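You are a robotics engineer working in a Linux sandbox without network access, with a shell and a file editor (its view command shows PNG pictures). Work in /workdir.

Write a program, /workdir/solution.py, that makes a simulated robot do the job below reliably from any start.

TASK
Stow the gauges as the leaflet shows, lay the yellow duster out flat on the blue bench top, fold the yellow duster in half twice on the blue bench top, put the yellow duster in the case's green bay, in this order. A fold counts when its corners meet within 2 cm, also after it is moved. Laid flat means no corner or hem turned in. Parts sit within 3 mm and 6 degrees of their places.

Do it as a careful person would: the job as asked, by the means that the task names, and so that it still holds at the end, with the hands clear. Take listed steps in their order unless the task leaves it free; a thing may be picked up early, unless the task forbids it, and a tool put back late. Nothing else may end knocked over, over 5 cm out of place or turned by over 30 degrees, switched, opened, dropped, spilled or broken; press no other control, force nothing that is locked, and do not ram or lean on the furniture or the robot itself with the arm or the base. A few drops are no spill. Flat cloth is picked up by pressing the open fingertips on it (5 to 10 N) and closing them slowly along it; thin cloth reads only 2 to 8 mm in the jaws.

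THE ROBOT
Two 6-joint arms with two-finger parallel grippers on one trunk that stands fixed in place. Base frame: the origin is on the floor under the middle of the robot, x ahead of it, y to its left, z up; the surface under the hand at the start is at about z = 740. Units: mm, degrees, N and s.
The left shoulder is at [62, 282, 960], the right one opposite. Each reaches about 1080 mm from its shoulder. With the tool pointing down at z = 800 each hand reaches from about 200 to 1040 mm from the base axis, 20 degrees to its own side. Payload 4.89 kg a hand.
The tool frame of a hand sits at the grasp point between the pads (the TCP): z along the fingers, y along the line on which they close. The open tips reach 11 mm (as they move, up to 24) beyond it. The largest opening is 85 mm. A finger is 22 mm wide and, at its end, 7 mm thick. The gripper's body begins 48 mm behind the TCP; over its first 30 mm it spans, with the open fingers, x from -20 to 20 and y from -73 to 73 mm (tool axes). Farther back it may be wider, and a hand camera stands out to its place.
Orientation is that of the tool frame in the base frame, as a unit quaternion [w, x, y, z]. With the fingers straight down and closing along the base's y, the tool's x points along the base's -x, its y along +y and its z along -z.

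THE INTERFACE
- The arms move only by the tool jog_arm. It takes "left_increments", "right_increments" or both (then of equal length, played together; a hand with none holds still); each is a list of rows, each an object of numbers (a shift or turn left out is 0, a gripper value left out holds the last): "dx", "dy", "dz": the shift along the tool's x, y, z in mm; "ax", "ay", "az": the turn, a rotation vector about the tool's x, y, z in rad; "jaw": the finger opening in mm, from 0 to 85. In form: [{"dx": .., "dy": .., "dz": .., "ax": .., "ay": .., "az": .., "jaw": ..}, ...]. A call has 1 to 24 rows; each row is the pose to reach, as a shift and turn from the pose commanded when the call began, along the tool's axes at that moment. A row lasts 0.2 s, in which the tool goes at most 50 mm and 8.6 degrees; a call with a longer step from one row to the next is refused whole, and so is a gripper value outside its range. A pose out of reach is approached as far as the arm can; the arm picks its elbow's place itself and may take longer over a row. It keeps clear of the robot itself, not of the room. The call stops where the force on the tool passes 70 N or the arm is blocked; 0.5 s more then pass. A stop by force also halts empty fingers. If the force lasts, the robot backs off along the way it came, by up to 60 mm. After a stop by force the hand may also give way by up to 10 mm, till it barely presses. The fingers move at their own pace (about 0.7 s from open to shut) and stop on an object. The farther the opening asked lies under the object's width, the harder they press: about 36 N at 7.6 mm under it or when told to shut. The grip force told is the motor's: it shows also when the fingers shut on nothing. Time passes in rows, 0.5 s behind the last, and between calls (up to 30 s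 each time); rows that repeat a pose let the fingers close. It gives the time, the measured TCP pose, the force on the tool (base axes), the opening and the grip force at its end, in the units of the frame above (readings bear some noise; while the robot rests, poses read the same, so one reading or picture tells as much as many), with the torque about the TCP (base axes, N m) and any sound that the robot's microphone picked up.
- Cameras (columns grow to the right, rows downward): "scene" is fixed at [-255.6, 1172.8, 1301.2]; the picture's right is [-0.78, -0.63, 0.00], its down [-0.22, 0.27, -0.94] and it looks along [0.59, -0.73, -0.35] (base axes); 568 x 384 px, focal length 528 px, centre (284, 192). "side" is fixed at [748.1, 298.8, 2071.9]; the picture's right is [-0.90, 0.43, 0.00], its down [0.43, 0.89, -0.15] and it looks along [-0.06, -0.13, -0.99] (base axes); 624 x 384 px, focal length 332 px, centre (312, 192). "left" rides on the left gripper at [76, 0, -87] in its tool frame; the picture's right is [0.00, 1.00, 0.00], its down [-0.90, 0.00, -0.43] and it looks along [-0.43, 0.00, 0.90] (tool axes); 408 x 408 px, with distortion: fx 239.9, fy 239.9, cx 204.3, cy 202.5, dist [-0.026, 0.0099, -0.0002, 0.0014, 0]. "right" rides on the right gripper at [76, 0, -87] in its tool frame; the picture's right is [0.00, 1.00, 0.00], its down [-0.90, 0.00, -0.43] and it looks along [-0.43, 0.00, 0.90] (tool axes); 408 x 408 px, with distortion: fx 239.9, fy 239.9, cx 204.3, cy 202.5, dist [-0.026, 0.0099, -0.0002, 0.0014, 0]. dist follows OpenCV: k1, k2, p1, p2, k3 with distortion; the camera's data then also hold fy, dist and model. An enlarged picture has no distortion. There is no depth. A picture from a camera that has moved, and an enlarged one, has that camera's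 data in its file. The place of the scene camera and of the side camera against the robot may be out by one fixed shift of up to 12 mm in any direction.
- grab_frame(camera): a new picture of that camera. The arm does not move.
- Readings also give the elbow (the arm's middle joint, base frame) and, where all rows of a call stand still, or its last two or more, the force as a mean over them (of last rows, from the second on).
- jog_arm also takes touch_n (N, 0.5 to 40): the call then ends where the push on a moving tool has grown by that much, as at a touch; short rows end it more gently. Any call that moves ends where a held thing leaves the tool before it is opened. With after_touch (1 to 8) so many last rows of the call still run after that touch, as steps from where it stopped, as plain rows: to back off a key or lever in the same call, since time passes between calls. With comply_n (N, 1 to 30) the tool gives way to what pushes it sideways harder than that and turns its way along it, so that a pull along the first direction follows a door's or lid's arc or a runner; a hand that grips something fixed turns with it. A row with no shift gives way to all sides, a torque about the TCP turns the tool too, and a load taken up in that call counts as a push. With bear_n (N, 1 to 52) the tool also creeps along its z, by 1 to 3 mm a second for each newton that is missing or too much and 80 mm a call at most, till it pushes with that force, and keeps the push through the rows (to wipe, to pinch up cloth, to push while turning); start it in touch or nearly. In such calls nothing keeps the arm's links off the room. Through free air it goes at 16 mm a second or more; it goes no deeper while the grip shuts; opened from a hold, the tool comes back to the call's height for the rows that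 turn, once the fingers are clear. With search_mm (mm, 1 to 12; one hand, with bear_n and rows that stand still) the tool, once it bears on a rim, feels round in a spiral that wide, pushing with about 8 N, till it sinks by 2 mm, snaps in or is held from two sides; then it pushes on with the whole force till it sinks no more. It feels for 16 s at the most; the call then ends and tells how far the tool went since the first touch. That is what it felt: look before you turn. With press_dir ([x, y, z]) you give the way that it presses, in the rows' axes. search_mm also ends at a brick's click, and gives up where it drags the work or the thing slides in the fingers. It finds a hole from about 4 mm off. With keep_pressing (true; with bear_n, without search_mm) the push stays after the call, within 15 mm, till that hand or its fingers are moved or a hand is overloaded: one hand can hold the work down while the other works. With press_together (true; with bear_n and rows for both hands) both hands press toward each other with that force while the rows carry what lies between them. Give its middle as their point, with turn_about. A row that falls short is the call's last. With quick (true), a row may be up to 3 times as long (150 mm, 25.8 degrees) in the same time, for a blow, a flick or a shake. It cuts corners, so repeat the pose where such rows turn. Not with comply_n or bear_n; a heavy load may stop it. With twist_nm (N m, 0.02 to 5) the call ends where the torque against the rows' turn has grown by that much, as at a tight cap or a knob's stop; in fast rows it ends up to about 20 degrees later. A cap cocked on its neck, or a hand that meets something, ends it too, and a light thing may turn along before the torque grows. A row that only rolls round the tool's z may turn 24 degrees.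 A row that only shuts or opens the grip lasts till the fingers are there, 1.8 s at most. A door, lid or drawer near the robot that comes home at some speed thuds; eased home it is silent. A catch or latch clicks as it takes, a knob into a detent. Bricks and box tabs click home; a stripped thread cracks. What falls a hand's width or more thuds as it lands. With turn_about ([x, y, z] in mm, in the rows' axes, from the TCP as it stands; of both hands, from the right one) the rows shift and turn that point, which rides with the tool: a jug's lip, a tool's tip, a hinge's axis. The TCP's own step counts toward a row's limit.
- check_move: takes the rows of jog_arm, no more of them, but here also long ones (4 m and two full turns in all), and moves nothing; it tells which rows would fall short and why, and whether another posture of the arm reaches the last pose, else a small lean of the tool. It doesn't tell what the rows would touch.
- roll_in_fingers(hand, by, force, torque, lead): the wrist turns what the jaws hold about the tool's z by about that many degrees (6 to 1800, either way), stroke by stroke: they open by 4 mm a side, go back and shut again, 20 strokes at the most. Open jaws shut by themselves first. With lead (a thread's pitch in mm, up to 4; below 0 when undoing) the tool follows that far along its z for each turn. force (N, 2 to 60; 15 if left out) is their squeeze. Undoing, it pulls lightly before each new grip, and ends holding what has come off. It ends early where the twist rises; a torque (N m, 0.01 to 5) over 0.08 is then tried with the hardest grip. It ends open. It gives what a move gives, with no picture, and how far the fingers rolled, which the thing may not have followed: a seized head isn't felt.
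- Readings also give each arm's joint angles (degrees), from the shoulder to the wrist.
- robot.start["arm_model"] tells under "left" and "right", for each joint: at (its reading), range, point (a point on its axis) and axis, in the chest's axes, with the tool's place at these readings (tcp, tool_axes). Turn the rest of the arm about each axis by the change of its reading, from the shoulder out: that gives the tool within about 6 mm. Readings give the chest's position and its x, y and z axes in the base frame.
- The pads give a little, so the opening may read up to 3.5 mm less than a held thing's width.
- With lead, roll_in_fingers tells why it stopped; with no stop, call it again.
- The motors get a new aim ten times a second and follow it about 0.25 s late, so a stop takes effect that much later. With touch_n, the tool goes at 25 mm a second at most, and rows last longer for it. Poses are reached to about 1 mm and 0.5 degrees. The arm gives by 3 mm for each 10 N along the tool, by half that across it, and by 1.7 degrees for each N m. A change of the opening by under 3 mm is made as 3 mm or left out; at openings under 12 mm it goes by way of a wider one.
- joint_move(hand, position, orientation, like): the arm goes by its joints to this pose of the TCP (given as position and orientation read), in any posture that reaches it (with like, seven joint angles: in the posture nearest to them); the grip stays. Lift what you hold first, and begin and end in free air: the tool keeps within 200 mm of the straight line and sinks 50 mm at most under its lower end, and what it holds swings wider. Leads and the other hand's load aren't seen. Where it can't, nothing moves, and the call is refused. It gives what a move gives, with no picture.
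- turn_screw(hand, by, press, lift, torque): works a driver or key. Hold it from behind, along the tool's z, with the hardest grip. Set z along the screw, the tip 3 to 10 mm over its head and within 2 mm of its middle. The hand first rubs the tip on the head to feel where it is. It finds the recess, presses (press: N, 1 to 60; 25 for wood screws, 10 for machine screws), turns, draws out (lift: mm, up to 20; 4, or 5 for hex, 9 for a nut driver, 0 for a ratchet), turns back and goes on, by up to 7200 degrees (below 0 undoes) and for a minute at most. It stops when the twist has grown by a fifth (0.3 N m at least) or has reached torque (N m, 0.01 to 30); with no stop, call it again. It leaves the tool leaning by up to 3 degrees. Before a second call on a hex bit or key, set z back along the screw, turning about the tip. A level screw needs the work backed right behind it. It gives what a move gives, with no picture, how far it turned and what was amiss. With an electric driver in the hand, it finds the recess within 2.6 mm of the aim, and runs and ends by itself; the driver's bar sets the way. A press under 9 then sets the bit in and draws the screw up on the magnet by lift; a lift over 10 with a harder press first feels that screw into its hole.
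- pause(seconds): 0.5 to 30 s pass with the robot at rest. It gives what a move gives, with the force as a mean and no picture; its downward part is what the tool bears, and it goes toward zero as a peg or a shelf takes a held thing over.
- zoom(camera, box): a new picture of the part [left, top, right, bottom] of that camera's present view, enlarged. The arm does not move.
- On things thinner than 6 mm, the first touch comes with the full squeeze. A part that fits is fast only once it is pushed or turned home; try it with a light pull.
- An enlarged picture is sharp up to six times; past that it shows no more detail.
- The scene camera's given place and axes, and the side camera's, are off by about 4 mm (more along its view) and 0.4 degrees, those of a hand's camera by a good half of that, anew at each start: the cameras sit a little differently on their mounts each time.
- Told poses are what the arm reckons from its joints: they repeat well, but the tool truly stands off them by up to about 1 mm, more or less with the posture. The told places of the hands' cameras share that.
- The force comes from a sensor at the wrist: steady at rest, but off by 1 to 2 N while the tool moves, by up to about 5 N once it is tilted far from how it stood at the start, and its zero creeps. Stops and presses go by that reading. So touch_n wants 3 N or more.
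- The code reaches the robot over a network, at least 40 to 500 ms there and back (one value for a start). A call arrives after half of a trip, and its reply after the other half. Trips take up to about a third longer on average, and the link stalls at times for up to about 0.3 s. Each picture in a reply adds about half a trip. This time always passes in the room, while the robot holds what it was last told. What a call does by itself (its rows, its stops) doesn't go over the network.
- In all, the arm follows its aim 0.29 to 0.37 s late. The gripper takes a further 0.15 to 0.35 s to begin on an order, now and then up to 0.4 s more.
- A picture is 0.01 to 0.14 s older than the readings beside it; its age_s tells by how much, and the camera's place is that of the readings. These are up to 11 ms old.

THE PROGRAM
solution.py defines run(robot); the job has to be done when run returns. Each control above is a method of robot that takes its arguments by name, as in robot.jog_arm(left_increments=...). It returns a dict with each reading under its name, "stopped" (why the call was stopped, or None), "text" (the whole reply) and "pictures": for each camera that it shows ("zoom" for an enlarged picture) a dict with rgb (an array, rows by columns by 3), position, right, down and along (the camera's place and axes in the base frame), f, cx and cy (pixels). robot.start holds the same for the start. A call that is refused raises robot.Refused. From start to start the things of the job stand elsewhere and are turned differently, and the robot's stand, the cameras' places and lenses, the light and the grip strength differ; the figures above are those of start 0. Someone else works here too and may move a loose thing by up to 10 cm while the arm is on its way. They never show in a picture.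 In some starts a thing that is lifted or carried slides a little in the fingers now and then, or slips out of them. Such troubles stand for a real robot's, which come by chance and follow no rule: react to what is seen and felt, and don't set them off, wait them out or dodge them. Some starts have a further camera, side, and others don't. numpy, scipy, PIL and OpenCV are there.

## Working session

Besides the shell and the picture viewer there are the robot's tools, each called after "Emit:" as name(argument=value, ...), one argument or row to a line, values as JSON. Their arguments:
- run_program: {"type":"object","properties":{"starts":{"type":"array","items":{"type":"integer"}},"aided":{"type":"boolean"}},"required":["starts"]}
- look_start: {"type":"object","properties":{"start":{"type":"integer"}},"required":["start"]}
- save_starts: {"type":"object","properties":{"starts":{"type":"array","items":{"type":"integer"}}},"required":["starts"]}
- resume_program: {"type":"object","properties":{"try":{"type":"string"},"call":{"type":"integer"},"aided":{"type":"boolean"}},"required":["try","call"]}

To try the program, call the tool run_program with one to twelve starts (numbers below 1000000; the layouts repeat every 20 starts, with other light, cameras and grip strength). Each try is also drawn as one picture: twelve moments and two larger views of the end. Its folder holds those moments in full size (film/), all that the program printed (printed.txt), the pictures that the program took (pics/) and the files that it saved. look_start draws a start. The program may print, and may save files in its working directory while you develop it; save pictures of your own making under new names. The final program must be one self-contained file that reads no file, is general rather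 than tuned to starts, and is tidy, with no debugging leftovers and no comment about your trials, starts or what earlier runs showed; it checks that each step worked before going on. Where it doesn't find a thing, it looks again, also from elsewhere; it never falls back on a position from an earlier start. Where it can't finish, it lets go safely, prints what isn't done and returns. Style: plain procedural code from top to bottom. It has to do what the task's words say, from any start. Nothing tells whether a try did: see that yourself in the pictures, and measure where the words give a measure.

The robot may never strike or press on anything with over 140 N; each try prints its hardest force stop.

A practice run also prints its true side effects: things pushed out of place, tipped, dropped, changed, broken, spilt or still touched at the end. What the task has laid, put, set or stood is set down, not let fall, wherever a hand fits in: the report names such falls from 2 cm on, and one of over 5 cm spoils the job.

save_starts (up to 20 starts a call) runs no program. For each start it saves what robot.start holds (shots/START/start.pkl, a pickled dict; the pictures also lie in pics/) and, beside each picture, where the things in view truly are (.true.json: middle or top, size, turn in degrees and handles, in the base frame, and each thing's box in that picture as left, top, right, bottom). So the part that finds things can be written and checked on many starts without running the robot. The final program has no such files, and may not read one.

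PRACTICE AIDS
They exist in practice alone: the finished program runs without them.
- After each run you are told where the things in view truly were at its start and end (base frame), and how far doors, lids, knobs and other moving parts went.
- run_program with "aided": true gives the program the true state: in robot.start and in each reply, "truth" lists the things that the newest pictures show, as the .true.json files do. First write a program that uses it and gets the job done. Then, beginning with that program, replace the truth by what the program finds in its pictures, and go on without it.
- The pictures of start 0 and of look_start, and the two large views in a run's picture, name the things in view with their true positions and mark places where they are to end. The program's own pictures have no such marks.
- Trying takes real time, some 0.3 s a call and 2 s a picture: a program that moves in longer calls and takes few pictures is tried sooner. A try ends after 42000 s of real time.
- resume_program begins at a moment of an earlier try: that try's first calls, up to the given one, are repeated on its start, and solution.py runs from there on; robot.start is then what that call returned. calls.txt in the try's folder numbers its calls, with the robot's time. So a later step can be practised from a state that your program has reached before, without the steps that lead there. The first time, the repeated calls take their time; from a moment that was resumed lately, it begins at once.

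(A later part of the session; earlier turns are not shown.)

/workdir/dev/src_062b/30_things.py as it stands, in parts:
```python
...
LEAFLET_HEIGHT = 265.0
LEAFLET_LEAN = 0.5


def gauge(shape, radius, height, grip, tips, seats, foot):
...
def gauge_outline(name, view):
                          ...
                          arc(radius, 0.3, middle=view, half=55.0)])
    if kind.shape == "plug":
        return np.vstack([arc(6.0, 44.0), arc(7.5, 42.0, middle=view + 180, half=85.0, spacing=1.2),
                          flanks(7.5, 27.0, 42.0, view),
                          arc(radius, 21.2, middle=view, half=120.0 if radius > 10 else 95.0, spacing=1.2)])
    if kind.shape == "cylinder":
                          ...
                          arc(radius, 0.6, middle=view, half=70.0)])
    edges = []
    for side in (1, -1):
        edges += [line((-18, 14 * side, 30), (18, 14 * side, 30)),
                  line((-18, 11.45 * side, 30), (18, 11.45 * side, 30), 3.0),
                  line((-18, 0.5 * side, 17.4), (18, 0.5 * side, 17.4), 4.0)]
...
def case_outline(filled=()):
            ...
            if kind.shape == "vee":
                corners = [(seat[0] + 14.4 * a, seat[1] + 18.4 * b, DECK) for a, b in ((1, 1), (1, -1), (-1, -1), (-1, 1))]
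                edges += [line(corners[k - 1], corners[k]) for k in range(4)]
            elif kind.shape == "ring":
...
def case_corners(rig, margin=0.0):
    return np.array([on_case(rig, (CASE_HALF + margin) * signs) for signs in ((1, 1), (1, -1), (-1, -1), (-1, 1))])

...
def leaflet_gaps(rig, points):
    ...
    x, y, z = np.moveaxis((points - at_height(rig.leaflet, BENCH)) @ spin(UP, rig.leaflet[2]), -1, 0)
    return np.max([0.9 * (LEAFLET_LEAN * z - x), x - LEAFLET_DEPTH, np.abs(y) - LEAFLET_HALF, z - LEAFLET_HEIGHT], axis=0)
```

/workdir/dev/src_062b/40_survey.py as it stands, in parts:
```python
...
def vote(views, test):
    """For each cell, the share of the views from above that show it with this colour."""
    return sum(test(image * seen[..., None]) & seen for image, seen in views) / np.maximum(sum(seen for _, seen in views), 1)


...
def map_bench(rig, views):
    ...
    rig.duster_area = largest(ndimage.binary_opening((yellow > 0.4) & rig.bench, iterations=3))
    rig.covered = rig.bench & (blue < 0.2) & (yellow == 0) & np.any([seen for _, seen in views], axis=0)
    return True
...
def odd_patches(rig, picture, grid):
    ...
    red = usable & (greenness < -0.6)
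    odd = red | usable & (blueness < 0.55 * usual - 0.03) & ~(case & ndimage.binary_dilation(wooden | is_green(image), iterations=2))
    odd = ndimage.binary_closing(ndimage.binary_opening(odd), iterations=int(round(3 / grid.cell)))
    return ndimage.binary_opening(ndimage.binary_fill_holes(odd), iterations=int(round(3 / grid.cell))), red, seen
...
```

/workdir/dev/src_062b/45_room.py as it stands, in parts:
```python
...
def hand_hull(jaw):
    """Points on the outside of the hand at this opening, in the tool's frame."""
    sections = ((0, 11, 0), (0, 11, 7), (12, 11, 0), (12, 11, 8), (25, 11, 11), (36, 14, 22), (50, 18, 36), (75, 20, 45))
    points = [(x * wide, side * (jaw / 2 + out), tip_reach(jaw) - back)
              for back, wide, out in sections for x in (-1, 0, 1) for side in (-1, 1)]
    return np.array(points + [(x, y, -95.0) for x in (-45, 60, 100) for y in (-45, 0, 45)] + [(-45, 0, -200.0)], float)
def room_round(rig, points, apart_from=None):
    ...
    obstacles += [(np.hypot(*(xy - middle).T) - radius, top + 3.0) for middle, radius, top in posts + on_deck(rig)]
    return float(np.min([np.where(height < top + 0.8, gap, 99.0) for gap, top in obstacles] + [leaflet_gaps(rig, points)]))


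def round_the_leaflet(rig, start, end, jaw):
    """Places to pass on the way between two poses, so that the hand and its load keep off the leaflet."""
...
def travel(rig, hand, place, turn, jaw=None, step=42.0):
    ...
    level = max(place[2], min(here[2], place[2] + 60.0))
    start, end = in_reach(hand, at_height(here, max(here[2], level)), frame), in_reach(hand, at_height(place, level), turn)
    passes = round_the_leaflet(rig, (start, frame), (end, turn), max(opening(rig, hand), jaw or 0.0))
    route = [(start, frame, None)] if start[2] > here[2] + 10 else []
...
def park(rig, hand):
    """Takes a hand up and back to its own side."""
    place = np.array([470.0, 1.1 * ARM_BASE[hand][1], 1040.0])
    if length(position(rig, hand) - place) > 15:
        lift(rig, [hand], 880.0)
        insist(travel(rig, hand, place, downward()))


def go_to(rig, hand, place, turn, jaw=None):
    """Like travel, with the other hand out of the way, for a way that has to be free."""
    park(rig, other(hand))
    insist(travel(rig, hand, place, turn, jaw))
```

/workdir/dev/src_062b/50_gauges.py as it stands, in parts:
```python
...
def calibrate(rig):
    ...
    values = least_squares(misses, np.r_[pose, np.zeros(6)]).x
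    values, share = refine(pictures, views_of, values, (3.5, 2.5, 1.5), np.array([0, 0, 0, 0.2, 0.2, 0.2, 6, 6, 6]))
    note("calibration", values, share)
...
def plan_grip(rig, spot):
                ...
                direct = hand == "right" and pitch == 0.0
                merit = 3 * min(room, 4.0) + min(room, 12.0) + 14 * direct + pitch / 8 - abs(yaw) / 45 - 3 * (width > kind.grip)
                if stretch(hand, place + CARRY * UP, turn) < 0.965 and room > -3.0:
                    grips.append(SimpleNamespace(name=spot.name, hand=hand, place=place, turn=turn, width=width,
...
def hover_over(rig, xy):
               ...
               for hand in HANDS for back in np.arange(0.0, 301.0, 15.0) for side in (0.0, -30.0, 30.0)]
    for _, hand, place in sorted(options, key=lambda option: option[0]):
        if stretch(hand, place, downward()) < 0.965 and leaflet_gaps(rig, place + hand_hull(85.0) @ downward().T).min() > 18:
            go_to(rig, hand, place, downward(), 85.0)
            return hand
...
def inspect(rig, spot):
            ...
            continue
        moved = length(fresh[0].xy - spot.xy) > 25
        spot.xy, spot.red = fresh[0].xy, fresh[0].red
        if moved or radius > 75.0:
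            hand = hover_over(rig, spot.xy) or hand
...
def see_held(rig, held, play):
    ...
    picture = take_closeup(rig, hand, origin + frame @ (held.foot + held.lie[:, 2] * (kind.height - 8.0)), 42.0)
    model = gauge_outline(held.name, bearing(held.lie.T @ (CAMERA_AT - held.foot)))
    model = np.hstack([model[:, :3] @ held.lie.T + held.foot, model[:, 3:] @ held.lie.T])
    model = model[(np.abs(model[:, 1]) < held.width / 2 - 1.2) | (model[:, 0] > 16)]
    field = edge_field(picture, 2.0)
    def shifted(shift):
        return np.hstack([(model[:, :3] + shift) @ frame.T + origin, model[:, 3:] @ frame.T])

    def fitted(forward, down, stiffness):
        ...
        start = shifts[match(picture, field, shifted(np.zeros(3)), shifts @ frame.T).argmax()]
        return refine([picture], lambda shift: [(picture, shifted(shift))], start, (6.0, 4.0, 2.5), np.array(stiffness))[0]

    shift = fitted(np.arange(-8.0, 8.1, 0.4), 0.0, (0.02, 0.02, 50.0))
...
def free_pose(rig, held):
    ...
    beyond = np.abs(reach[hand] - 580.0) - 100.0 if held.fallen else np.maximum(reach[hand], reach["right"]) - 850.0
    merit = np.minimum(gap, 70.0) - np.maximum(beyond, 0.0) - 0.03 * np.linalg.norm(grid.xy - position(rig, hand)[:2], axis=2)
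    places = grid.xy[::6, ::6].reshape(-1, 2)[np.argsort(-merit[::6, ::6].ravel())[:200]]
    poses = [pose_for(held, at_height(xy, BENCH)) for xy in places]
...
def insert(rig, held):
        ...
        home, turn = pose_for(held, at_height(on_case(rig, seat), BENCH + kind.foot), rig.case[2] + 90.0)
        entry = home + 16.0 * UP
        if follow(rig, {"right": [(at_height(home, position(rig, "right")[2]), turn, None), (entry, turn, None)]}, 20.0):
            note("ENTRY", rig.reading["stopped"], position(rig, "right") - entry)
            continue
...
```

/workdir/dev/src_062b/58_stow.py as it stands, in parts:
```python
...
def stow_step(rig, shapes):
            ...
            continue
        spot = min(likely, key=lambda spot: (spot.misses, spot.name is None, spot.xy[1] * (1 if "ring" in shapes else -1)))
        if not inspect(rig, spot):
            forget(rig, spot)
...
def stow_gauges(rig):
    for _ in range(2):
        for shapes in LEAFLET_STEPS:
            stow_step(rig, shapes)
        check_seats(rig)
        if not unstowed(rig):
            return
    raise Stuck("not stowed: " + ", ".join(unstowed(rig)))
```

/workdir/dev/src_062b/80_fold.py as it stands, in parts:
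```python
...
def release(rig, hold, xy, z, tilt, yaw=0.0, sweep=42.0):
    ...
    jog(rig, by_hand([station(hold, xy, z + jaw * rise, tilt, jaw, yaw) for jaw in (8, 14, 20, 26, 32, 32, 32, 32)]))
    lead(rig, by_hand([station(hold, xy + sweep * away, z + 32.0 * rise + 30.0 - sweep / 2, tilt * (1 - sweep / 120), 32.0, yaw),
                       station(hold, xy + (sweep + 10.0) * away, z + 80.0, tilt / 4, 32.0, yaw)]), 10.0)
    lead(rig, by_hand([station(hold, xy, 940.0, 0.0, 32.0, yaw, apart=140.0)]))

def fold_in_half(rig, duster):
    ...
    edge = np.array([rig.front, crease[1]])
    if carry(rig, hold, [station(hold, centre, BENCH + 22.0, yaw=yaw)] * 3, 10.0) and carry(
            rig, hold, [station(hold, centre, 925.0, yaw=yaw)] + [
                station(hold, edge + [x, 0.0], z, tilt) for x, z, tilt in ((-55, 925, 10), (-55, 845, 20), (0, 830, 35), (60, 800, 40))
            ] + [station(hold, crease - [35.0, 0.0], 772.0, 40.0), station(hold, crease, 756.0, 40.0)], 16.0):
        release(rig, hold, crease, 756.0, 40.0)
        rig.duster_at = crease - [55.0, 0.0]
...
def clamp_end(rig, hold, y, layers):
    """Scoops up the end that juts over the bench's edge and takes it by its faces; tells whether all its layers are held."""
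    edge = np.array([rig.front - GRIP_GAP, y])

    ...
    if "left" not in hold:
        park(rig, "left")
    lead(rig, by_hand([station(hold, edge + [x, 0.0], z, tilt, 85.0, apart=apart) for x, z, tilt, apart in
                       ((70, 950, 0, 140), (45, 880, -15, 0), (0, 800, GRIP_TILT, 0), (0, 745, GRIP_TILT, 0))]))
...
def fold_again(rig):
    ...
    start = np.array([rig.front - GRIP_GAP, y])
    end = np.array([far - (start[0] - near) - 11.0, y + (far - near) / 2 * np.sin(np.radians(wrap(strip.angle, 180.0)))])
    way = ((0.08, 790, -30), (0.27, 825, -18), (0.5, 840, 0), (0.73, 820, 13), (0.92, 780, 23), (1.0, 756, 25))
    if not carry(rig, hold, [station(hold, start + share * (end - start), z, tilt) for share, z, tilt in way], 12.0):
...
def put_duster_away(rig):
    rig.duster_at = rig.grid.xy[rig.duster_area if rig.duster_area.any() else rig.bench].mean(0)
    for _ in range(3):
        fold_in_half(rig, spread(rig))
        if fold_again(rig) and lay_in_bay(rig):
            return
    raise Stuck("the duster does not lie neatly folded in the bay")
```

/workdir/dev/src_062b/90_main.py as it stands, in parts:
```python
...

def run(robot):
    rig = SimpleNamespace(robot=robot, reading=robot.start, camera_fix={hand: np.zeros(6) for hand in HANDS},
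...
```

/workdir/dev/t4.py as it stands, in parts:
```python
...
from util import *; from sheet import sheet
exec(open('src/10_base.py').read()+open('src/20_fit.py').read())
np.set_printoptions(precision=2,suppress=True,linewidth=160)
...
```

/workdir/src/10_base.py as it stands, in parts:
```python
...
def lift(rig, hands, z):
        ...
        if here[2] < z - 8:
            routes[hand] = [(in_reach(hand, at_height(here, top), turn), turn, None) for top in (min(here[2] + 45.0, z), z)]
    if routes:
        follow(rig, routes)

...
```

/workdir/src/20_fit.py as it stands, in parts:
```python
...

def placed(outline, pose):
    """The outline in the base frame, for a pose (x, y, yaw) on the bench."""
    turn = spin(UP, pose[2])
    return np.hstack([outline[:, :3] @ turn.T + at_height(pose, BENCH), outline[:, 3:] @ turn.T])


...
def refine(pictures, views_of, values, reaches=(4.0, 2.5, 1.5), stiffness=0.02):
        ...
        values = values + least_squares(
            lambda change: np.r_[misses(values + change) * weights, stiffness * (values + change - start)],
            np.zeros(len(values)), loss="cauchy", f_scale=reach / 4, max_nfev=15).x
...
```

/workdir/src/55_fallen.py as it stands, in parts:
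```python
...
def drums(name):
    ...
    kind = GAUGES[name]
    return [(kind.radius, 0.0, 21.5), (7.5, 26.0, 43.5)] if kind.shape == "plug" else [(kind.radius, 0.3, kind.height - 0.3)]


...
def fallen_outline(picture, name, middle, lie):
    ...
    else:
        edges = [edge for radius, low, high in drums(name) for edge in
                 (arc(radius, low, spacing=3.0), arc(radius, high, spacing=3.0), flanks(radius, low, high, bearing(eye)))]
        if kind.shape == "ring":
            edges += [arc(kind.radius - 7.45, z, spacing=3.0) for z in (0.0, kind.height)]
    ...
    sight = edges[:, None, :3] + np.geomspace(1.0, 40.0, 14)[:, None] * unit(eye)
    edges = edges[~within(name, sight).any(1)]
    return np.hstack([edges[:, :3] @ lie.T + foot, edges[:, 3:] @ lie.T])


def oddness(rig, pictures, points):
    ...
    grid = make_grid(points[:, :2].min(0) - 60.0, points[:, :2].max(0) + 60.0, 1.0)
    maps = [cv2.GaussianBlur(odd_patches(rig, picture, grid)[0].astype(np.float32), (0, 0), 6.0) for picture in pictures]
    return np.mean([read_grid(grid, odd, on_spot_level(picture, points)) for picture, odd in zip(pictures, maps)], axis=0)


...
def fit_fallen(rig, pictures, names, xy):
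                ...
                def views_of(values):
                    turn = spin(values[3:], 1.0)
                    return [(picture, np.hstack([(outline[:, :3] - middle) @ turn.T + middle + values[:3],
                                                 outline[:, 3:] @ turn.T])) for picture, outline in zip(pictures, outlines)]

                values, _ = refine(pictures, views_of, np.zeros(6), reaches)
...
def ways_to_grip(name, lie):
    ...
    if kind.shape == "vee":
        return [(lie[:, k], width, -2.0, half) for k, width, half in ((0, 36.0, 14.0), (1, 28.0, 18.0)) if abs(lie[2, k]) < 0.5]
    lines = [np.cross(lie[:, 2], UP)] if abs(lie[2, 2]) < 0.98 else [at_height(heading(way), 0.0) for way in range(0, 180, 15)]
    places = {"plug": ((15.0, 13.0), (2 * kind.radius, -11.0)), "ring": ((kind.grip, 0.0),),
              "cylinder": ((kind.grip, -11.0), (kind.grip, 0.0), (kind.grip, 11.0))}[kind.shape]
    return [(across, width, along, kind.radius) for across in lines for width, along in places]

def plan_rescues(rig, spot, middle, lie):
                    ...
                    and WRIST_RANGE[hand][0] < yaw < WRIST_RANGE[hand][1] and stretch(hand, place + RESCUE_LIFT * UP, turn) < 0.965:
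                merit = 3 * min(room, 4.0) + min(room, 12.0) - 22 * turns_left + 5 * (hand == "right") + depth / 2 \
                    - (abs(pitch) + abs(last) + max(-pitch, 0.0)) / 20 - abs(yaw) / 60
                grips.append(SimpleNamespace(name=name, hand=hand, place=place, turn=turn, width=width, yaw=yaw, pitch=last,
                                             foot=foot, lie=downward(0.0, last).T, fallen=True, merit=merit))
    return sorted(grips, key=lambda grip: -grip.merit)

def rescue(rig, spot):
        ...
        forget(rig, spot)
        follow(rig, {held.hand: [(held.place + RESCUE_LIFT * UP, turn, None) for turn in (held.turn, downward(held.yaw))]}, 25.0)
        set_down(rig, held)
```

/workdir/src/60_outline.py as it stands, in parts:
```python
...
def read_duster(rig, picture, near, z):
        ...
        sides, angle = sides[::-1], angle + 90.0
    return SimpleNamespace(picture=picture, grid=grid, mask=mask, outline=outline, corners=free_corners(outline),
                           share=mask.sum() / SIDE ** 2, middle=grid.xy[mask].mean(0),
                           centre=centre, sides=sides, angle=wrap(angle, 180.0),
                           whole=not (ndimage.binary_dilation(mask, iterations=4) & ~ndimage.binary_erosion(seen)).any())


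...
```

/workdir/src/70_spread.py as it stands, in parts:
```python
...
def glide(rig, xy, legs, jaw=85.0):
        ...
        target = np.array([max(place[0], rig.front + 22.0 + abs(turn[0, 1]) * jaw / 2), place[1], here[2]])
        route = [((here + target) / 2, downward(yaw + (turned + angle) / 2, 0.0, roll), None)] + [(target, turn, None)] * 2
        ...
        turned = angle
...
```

```bash
cd /workdir && python3 - <<'E'
def sub(f,a,b):
    f='src/'+f; s=open(f).read(); assert s.count(a)==1,(f,a,s.count(a)); open(f,'w').write(s.replace(a,b))
sub('10_base.py','''            routes[hand] = [(in_reach(hand, at_height(here, top), turn), turn, None) for top in (min(here[2] + 45.0, z), z)]
''','''            routes[hand] = [(in_reach(hand, at_height(here, top), turn), turn, None)
                            for top in (min(here[2] + 45.0, z), z)]
''')
sub('30_things.py','''                corners = [(seat[0] + 14.4 * a, seat[1] + 18.4 * b, DECK) for a, b in ((1, 1), (1, -1), (-1, -1), (-1, 1))]
''','''                corners = [at_height(seat + np.array([14.4, 18.4]) * signs, DECK) for signs in CORNER_SIGNS]
''')
sub('30_things.py','''(CASE_HALF + margin) * signs) for signs in ((1, 1), (1, -1), (-1, -1), (-1, 1))])''','''(CASE_HALF + margin) * signs) for signs in CORNER_SIGNS])''')
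sub('30_things.py','''LEAFLET_LEAN = 0.5
''','''LEAFLET_LEAN = 0.5
CORNER_SIGNS = ((1, 1), (1, -1), (-1, -1), (-1, 1))
''')
sub('30_things.py','''    return np.max([0.9 * (LEAFLET_LEAN * z - x), x - LEAFLET_DEPTH, np.abs(y) - LEAFLET_HALF, z - LEAFLET_HEIGHT], axis=0)
''','''    before_face = 0.9 * (LEAFLET_LEAN * z - x)
    return np.max([before_face, x - LEAFLET_DEPTH, np.abs(y) - LEAFLET_HALF, z - LEAFLET_HEIGHT], axis=0)
''')
sub('40_survey.py','''    return sum(test(image * seen[..., None]) & seen for image, seen in views) / np.maximum(sum(seen for _, seen in views), 1)
''','''    votes = sum(test(image * seen[..., None]) & seen for image, seen in views)
    return votes / np.maximum(sum(seen for _, seen in views), 1)
''')
sub('40_survey.py','''    odd = red | usable & (blueness < 0.55 * usual - 0.03) & ~(case & ndimage.binary_dilation(wooden | is_green(image), iterations=2))
''','''    bare_case = case & ndimage.binary_dilation(wooden | is_green(image), iterations=2)
    odd = red | usable & (blueness < 0.55 * usual - 0.03) & ~bare_case
''')
sub('45_room.py','''    sections = ((0, 11, 0), (0, 11, 7), (12, 11, 0), (12, 11, 8), (25, 11, 11), (36, 14, 22), (50, 18, 36), (75, 20, 45))
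''','''    sections = ((0, 11, 0), (0, 11, 7), (12, 11, 0), (12, 11, 8),
                (25, 11, 11), (36, 14, 22), (50, 18, 36), (75, 20, 45))
''')
sub('45_room.py','''    return float(np.min([np.where(height < top + 0.8, gap, 99.0) for gap, top in obstacles] + [leaflet_gaps(rig, points)]))
''','''    gaps = [np.where(height < top + 0.8, gap, 99.0) for gap, top in obstacles]
    return float(np.min(gaps + [leaflet_gaps(rig, points)]))
''')
sub('45_room.py','''    start, end = in_reach(hand, at_height(here, max(here[2], level)), frame), in_reach(hand, at_height(place, level), turn)
''','''    start = in_reach(hand, at_height(here, max(here[2], level)), frame)
    end = in_reach(hand, at_height(place, level), turn)
''')
sub('50_gauges.py','''                merit = 3 * min(room, 4.0) + min(room, 12.0) + 14 * direct + pitch / 8 - abs(yaw) / 45 - 3 * (width > kind.grip)
''','''                merit = room_merit(room) + 14 * direct + pitch / 8 - abs(yaw) / 45 - 3 * (width > kind.grip)
''')
sub('45_room.py','''def round_the_leaflet(''','''def room_merit(room):
    """What a gap is worth in the choice of a grip: its first millimetres count most."""
    return 3 * min(room, 4.0) + min(room, 12.0)


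def round_the_leaflet(''')
sub('55_fallen.py','''                merit = 3 * min(room, 4.0) + min(room, 12.0) - 22 * turns_left''','''                merit = room_merit(room) - 22 * turns_left''')
sub('50_gauges.py','''    for _, hand, place in sorted(options, key=lambda option: option[0]):
        if stretch(hand, place, downward()) < 0.965 and leaflet_gaps(rig, place + hand_hull(85.0) @ downward().T).min() > 18:
''','''    hull = hand_hull(85.0) @ downward().T
    for _, hand, place in sorted(options, key=lambda option: option[0]):
        if stretch(hand, place, downward()) < 0.965 and leaflet_gaps(rig, place + hull).min() > 18:
''')
sub('50_gauges.py','''        return refine([picture], lambda shift: [(picture, shifted(shift))], start, (6.0, 4.0, 2.5), np.array(stiffness))[0]
''','''        return refine([picture], lambda shift: [(picture, shifted(shift))], start, (6.0, 4.0, 2.5), stiffness)[0]
''')
sub('50_gauges.py','''    merit = np.minimum(gap, 70.0) - np.maximum(beyond, 0.0) - 0.03 * np.linalg.norm(grid.xy - position(rig, hand)[:2], axis=2)
''','''    way = np.linalg.norm(grid.xy - position(rig, hand)[:2], axis=2)
    merit = np.minimum(gap, 70.0) - np.maximum(beyond, 0.0) - 0.03 * way
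''')
sub('50_gauges.py','''        entry = home + 16.0 * UP
        if follow(rig, {"right": [(at_height(home, position(rig, "right")[2]), turn, None), (entry, turn, None)]}, 20.0):
''','''        above, entry = at_height(home, position(rig, "right")[2]), home + 16.0 * UP
        if follow(rig, {"right": [(above, turn, None), (entry, turn, None)]}, 20.0):
''')
sub('55_fallen.py','''    return [(kind.radius, 0.0, 21.5), (7.5, 26.0, 43.5)] if kind.shape == "plug" else [(kind.radius, 0.3, kind.height - 0.3)]
''','''    if kind.shape == "plug":
        return [(kind.radius, 0.0, 21.5), (7.5, 26.0, 43.5)]
    return [(kind.radius, 0.3, kind.height - 0.3)]
''')
sub('55_fallen.py','''        edges = [edge for radius, low, high in drums(name) for edge in
                 (arc(radius, low, spacing=3.0), arc(radius, high, spacing=3.0), flanks(radius, low, high, bearing(eye)))]
''','''        edges = []
        for radius, low, high in drums(name):
            edges += [arc(radius, z, spacing=3.0) for z in (low, high)] + [flanks(radius, low, high, bearing(eye))]
''')
sub('55_fallen.py','''    maps = [cv2.GaussianBlur(odd_patches(rig, picture, grid)[0].astype(np.float32), (0, 0), 6.0) for picture in pictures]
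    return np.mean([read_grid(grid, odd, on_spot_level(picture, points)) for picture, odd in zip(pictures, maps)], axis=0)
''','''    shares = []
    for picture in pictures:
        odd = cv2.GaussianBlur(odd_patches(rig, picture, grid)[0].astype(np.float32), (0, 0), 6.0)
        shares.append(read_grid(grid, odd, on_spot_level(picture, points)))
    return np.mean(shares, axis=0)
''')
sub('55_fallen.py','''                    turn = spin(values[3:], 1.0)
                    return [(picture, np.hstack([(outline[:, :3] - middle) @ turn.T + middle + values[:3],
                                                 outline[:, 3:] @ turn.T])) for picture, outline in zip(pictures, outlines)]
''','''                    turn = spin(values[3:], 1.0)
                    return [(picture, moved(outline, turn, middle + values[:3] - turn @ middle))
                            for picture, outline in zip(pictures, outlines)]
''')
sub('20_fit.py','''def placed(outline, pose):
    """The outline in the base frame, for a pose (x, y, yaw) on the bench."""
    turn = spin(UP, pose[2])
    return np.hstack([outline[:, :3] @ turn.T + at_height(pose, BENCH), outline[:, 3:] @ turn.T])
''','''def moved(outline, turn, shift):
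    return np.hstack([outline[:, :3] @ turn.T + shift, outline[:, 3:] @ turn.T])


def placed(outline, pose):
    """The outline in the base frame, for a pose (x, y, yaw) on the bench."""
    return moved(outline, spin(UP, pose[2]), at_height(pose, BENCH))
''')
sub('55_fallen.py','''    edges = edges[~within(name, sight).any(1)]
    return np.hstack([edges[:, :3] @ lie.T + foot, edges[:, 3:] @ lie.T])
''','''    return moved(edges[~within(name, sight).any(1)], lie, foot)
''')
sub('50_gauges.py','''    model = gauge_outline(held.name, bearing(held.lie.T @ (CAMERA_AT - held.foot)))
    model = np.hstack([model[:, :3] @ held.lie.T + held.foot, model[:, 3:] @ held.lie.T])
''','''    model = moved(gauge_outline(held.name, bearing(held.lie.T @ (CAMERA_AT - held.foot))), held.lie, held.foot)
''')
sub('50_gauges.py','''        return np.hstack([(model[:, :3] + shift) @ frame.T + origin, model[:, 3:] @ frame.T])
''','''        return moved(model, frame, origin + frame @ shift)
''')
sub('50_gauges.py','''        moved = length(fresh[0].xy - spot.xy) > 25
''','''        elsewhere = length(fresh[0].xy - spot.xy) > 25
''')
sub('50_gauges.py','''        if moved or radius > 75.0:''','''        if elsewhere or radius > 75.0:''')
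sub('55_fallen.py','''        return [(lie[:, k], width, -2.0, half) for k, width, half in ((0, 36.0, 14.0), (1, 28.0, 18.0)) if abs(lie[2, k]) < 0.5]
    lines = [np.cross(lie[:, 2], UP)] if abs(lie[2, 2]) < 0.98 else [at_height(heading(way), 0.0) for way in range(0, 180, 15)]
''','''        return [(lie[:, k], width, -2.0, half)
                for k, width, half in ((0, 36.0, 14.0), (1, 28.0, 18.0)) if abs(lie[2, k]) < 0.5]
    upright = abs(lie[2, 2]) >= 0.98
    lines = [at_height(heading(way), 0.0) for way in range(0, 180, 15)] if upright else [np.cross(lie[:, 2], UP)]
''')
sub('55_fallen.py','''            if abs(last) < 52 and ((hull - foot) @ downward(0.0, last)[2]).min() > 2.0 \\
                    and WRIST_RANGE[hand][0] < yaw < WRIST_RANGE[hand][1] and stretch(hand, place + RESCUE_LIFT * UP, turn) < 0.965:
''','''            if abs(last) < 52 and ((hull - foot) @ downward(0.0, last)[2]).min() > 2.0 \\
                    and WRIST_RANGE[hand][0] < yaw < WRIST_RANGE[hand][1] \\
                    and stretch(hand, place + RESCUE_LIFT * UP, turn) < 0.965:
''')
sub('55_fallen.py','''                grips.append(SimpleNamespace(name=name, hand=hand, place=place, turn=turn, width=width, yaw=yaw, pitch=last,
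                                             foot=foot, lie=downward(0.0, last).T, fallen=True, merit=merit))
''','''                grips.append(SimpleNamespace(name=name, hand=hand, place=place, turn=turn, width=width, yaw=yaw,
                                             pitch=last, foot=foot, lie=downward(0.0, last).T, fallen=True, merit=merit))
''')
sub('55_fallen.py','''        follow(rig, {held.hand: [(held.place + RESCUE_LIFT * UP, turn, None) for turn in (held.turn, downward(held.yaw))]}, 25.0)
''','''        above = held.place + RESCUE_LIFT * UP
        follow(rig, {held.hand: [(above, held.turn, None), (above, downward(held.yaw), None)]}, 25.0)
''')
sub('58_stow.py','''        spot = min(likely, key=lambda spot: (spot.misses, spot.name is None, spot.xy[1] * (1 if "ring" in shapes else -1)))
''','''        leftward = 1 if "ring" in shapes else -1
        spot = min(likely, key=lambda spot: (spot.misses, spot.name is None, leftward * spot.xy[1]))
''')
sub('60_outline.py','''    return SimpleNamespace(picture=picture, grid=grid, mask=mask, outline=outline, corners=free_corners(outline),
                           share=mask.sum() / SIDE ** 2, middle=grid.xy[mask].mean(0),
                           centre=centre, sides=sides, angle=wrap(angle, 180.0),
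                           whole=not (ndimage.binary_dilation(mask, iterations=4) & ~ndimage.binary_erosion(seen)).any())
''','''    cut_off = ndimage.binary_dilation(mask, iterations=4) & ~ndimage.binary_erosion(seen)
    return SimpleNamespace(picture=picture, grid=grid, mask=mask, outline=outline, corners=free_corners(outline),
                           share=mask.sum() / SIDE ** 2, middle=grid.xy[mask].mean(0), whole=not cut_off.any(),
                           centre=centre, sides=sides, angle=wrap(angle, 180.0))
''')
sub('70_spread.py','''        route = [((here + target) / 2, downward(yaw + (turned + angle) / 2, 0.0, roll), None)] + [(target, turn, None)] * 2
        follow(rig, {hand: route}, 18.0, bear_n=GLIDE_PUSH)
''','''        halfway = ((here + target) / 2, downward(yaw + (turned + angle) / 2, 0.0, roll), None)
        follow(rig, {hand: [halfway] + [(target, turn, None)] * 2}, 18.0, bear_n=GLIDE_PUSH)
''')
sub('70_spread.py','''    jaw, routes = 30.0, {}
    for corner, hem, sign in ((first, first.outgoing, 1.0), (second, second.incoming, -1.0)):
        hand = "right" if sign * along[1] > 0 else "left"
        ends = ((corner.xy, hem), (middle - sign * (SIDE / 2 + 3.0) * along, along))
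        routes[hand] = [(xy + 19.0 * sign * way + 32.0 * left_of(way), downward(bearing(sign * way), -12.0)) for xy, way in ends]
    note("pull", first.xy, second.xy)
    lift(rig, HANDS, 940.0)
    lead(rig, {hand: [tips_at(xy, z, turn, jaw) for z in (900.0, BENCH + 25.0)] for hand, ((xy, turn), _) in routes.items()})
    lead(rig, {hand: [tips_at(xy, BENCH + 5.0, turn, jaw)] for hand, ((xy, turn), _) in routes.items()}, 5.0)
    jog(rig, {hand: [(position(rig, hand), axes(rig, hand), None)] * 4 for hand in HANDS}, bear_n=5.0)
    follow(rig, {hand: [(at_height(tips_at(xy, 0.0, turn, jaw)[0], position(rig, hand)[2]), turn, None)] * 2
                 for hand, (_, (xy, turn)) in routes.items()}, 7.0, bear_n=5.0)
''','''    jaw, starts, ends = 30.0, {}, {}
    for corner, hem, sign in ((first, first.outgoing, 1.0), (second, second.incoming, -1.0)):
        hand = "right" if sign * along[1] > 0 else "left"
        starts[hand], ends[hand] = [(xy + 19.0 * sign * way + 32.0 * left_of(way), downward(bearing(sign * way), -12.0))
                                    for xy, way in ((corner.xy, hem), (middle - sign * (SIDE / 2 + 3.0) * along, along))]
    note("pull", first.xy, second.xy)
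    lift(rig, HANDS, 940.0)
    for heights, step in (((900.0, BENCH + 25.0), 35.0), ((BENCH + 5.0,), 5.0)):
        lead(rig, {hand: [tips_at(xy, z, turn, jaw) for z in heights] for hand, (xy, turn) in starts.items()}, step)
    jog(rig, {hand: [(position(rig, hand), axes(rig, hand), None)] * 4 for hand in HANDS}, bear_n=GLIDE_PUSH)
    follow(rig, {hand: [(at_height(tips_at(xy, 0.0, turn, jaw)[0], position(rig, hand)[2]), turn, None)] * 2
                 for hand, (xy, turn) in ends.items()}, 7.0, bear_n=GLIDE_PUSH)
''')
sub('80_fold.py','''    lead(rig, by_hand([station(hold, xy + sweep * away, z + 32.0 * rise + 30.0 - sweep / 2, tilt * (1 - sweep / 120), 32.0, yaw),
                       station(hold, xy + (sweep + 10.0) * away, z + 80.0, tilt / 4, 32.0, yaw)]), 10.0)
''','''    way = ((sweep, 32.0 * rise + 30.0 - sweep / 2, 1 - sweep / 120), (sweep + 10.0, 80.0, 0.25))
    lead(rig, by_hand([station(hold, xy + off * away, z + up, lean * tilt, 32.0, yaw) for off, up, lean in way]), 10.0)
''')
sub('80_fold.py','''    if carry(rig, hold, [station(hold, centre, BENCH + 22.0, yaw=yaw)] * 3, 10.0) and carry(
            rig, hold, [station(hold, centre, 925.0, yaw=yaw)] + [
                station(hold, edge + [x, 0.0], z, tilt) for x, z, tilt in ((-55, 925, 10), (-55, 845, 20), (0, 830, 35), (60, 800, 40))
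            ] + [station(hold, crease - [35.0, 0.0], 772.0, 40.0), station(hold, crease, 756.0, 40.0)], 16.0):
''','''    way = [station(hold, centre, 925.0, yaw=yaw)] + [station(hold, xy + [x, 0.0], z, tilt) for xy, x, z, tilt in (
        (edge, -55, 925, 10), (edge, -55, 845, 20), (edge, 0, 830, 35), (edge, 60, 800, 40),
        (crease, -35, 772, 40), (crease, 0, 756, 40))]
    if carry(rig, hold, [station(hold, centre, BENCH + 22.0, yaw=yaw)] * 3, 10.0) and carry(rig, hold, way, 16.0):
''')
sub('80_fold.py','''    """Scoops up the end that juts over the bench's edge and takes it by its faces; tells whether all its layers are held."""
''','''    """Scoops up the end that juts over the bench's edge and grips it; tells whether all its layers are held."""
''')
sub('80_fold.py','''    end = np.array([far - (start[0] - near) - 11.0, y + (far - near) / 2 * np.sin(np.radians(wrap(strip.angle, 180.0)))])
''','''    end = np.array([far - (start[0] - near) - 11.0, y + (far - near) / 2 * heading(strip.angle)[1]])
''')
sub('20_fit.py','np.r_[misses(values + change) * weights, stiffness * (values + change - start)]','np.r_[misses(values + change) * weights, (values + change - start) * stiffness]')
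sub('50_gauges.py','np.array([0, 0, 0, 0.2, 0.2, 0.2, 6, 6, 6]))','(0, 0, 0, 0.2, 0.2, 0.2, 6, 6, 6))')
E
python3 dev/final.py; awk 'length>120 {print FILENAME": "FNR": "length": "$0}' solution.py; ls runs/062_start141 | head -20; cat runs/062_start141/printed.txt
```

```text
unused: set()
long lines 0 max 121 lines 1834
solution.py: 1211: 121:                                              pitch=last, foot=foot, lie=downward(0.0, last).T, fallen=True, merit=merit))
solution.py: 1545: 121:                                     for xy, way in ((corner.xy, hem), (middle - sign * (SIDE / 2 + 3.0) * along, along))]
calls.txt
d064_held.jpg
d214_seats.jpg
d217_top.jpg
d230_top.jpg
d243_top.jpg
d253_top.jpg
d262_top.jpg
d271_top.jpg
d279_top.jpg
d288_top.jpg
d296_top.jpg
d306_top.jpg
d320_top.jpg
d330_top.jpg
d342_top.jpg
d356_top.jpg
d368_top.jpg
film
film.png
Done: the gauges are stowed, and the duster lies folded in the bay.
```

```bash
cd /workdir && python3 - <<'E'
def sub(f,a,b):
    f='src/'+f; s=open(f).read(); assert s.count(a)==1,(f,a,s.count(a)); open(f,'w').write(s.replace(a,b))
sub('55_fallen.py','''                grips.append(SimpleNamespace(name=name, hand=hand, place=place, turn=turn, width=width, yaw=yaw,
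                                             pitch=last, foot=foot, lie=downward(0.0, last).T, fallen=True, merit=merit))
''','''                grips.append(SimpleNamespace(name=name, hand=hand, place=place, turn=turn, width=width, merit=merit,
                                             yaw=yaw, pitch=last, foot=foot, lie=downward(0.0, last).T, fallen=True))
''')
sub('70_spread.py','''        starts[hand], ends[hand] = [(xy + 19.0 * sign * way + 32.0 * left_of(way), downward(bearing(sign * way), -12.0))
                                    for xy, way in ((corner.xy, hem), (middle - sign * (SIDE / 2 + 3.0) * along, along))]
''','''        taut = middle - sign * (SIDE / 2 + 3.0) * along
        for poses, xy, way in ((starts, corner.xy, hem), (ends, taut, along)):
            poses[hand] = (xy + 19.0 * sign * way + 32.0 * left_of(way), downward(bearing(sign * way), -12.0))
''')
sub('45_room.py','''    """Takes a hand up and back to its own side."""
    place = np.array([470.0, 1.1 * ARM_BASE[hand][1], 1040.0])
    if length(position(rig, hand) - place) > 15:
        lift(rig, [hand], 880.0)
        insist(travel(rig, hand, place, downward()))
''','''    """Takes a hand up and back to its own side; tells what stopped it."""
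    place = np.array([470.0, 1.1 * ARM_BASE[hand][1], 1040.0])
    if length(position(rig, hand) - place) < 15:
        return None
    lift(rig, [hand], 880.0)
    return travel(rig, hand, place, downward())
''')
sub('45_room.py','''    park(rig, other(hand))
''','''    insist(park(rig, other(hand)))
''')
sub('80_fold.py','''        park(rig, "left")
''','''        insist(park(rig, "left"))
''')
sub('80_fold.py','''    rig.duster_at = rig.grid.xy[rig.duster_area if rig.duster_area.any() else rig.bench].mean(0)
    for _ in range(3):
        fold_in_half(rig, spread(rig))
        if fold_again(rig) and lay_in_bay(rig):
            return
    raise Stuck("the duster does not lie neatly folded in the bay")
''','''    fold_in_half(rig, spread(rig))
    if not fold_again(rig):
        raise Stuck("the duster's corners do not meet")
    if not lay_in_bay(rig):
        raise Stuck("the duster does not lie neatly folded in the bay")
''')
sub('40_survey.py','''    rig.covered = rig.bench''','''    rig.duster_at = grid.xy[rig.duster_area if rig.duster_area.any() else rig.bench].mean(0)
    rig.covered = rig.bench''')
sub('58_stow.py','''    for _ in range(2):
        for shapes in LEAFLET_STEPS:
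            stow_step(rig, shapes)
        check_seats(rig)
        if not unstowed(rig):
            return
    raise Stuck("not stowed: " + ", ".join(unstowed(rig)))
''','''    for shapes in LEAFLET_STEPS:
        stow_step(rig, shapes)
    check_seats(rig)
    if unstowed(rig):
        raise Stuck("not stowed: " + ", ".join(unstowed(rig)))
''')
s=open('src/90_main.py').read()
s=s[:s.index('def run(robot):')]+'''def attempt(rig, step):
    """Does the step, and begins it anew after a setback; gives the last setback if it never got through."""
    for _ in range(4):
        try:
            step(rig)
            return None
        except Exception as setback:
            note("STUCK", repr(setback), __import__("traceback").format_exc() if not isinstance(setback, Stuck) else "")
            trouble = str(setback) or repr(setback)
            stand_clear(rig)
    return trouble


def run(robot):
    rig = SimpleNamespace(robot=robot, reading=robot.start, camera_fix={hand: np.zeros(6) for hand in HANDS},
                          grid=make_grid((200.0, -800.0), (1300.0, 800.0), 2.5), surveys=0, filled=[], loose=[],
                          front=0.0, leaflet=np.array([2000.0, 0.0, 0.0]))
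    rig.lenses = {hand: robot.grab_frame(camera=hand)["pictures"][hand] for hand in HANDS}
    debug_start(rig)
    steps = ((find_everything, "find the case"), (stow_gauges, "stow the gauges"),
             (put_duster_away, "spread the duster, fold it twice and put it in the bay"))
    for number, (step, _) in enumerate(steps):
        trouble = attempt(rig, step)
        if trouble:
            print(f"Not done: {'; '.join(what for _, what in steps[number:])} ({trouble}).")
            return
    stand_clear(rig)
    print("Done: the gauges are stowed, and the duster lies folded in the bay.")
'''
open('src/90_main.py','w').write(s)
E
python3 dev/final.py; awk 'length>120 {print FILENAME": "FNR": "length": "$0}' solution.py; python3 -m pyflakes solution.py 2>&1 | head; dev/build.sh dev/dbg.py
```

```text
unused: set()
shadows find_duster {'attempt'}
shadows take_end {'attempt'}
long lines 0 max 120 lines 1844
python3.13: No module named pyflakes
1966 solution.py
```

```bash
cd /workdir && sed -i 's/^def attempt(rig, step)/def persist(rig, step)/; s/trouble = attempt(rig, step)/trouble = persist(rig, step)/' src/90_main.py && python3 dev/final.py && dev/build.sh dev/dbg.py && python3 -c "
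import importlib.util
s=importlib.util.spec_from_file_location('s','solution.py'); m=importlib.util.module_from_spec(s); s.loader.exec_module(m)
print(m.case_outline().shape)"; rm -f log.txt
```

```text
unused: set()
long lines 0 max 120 lines 1844
1966 solution.py
(537, 6)
```

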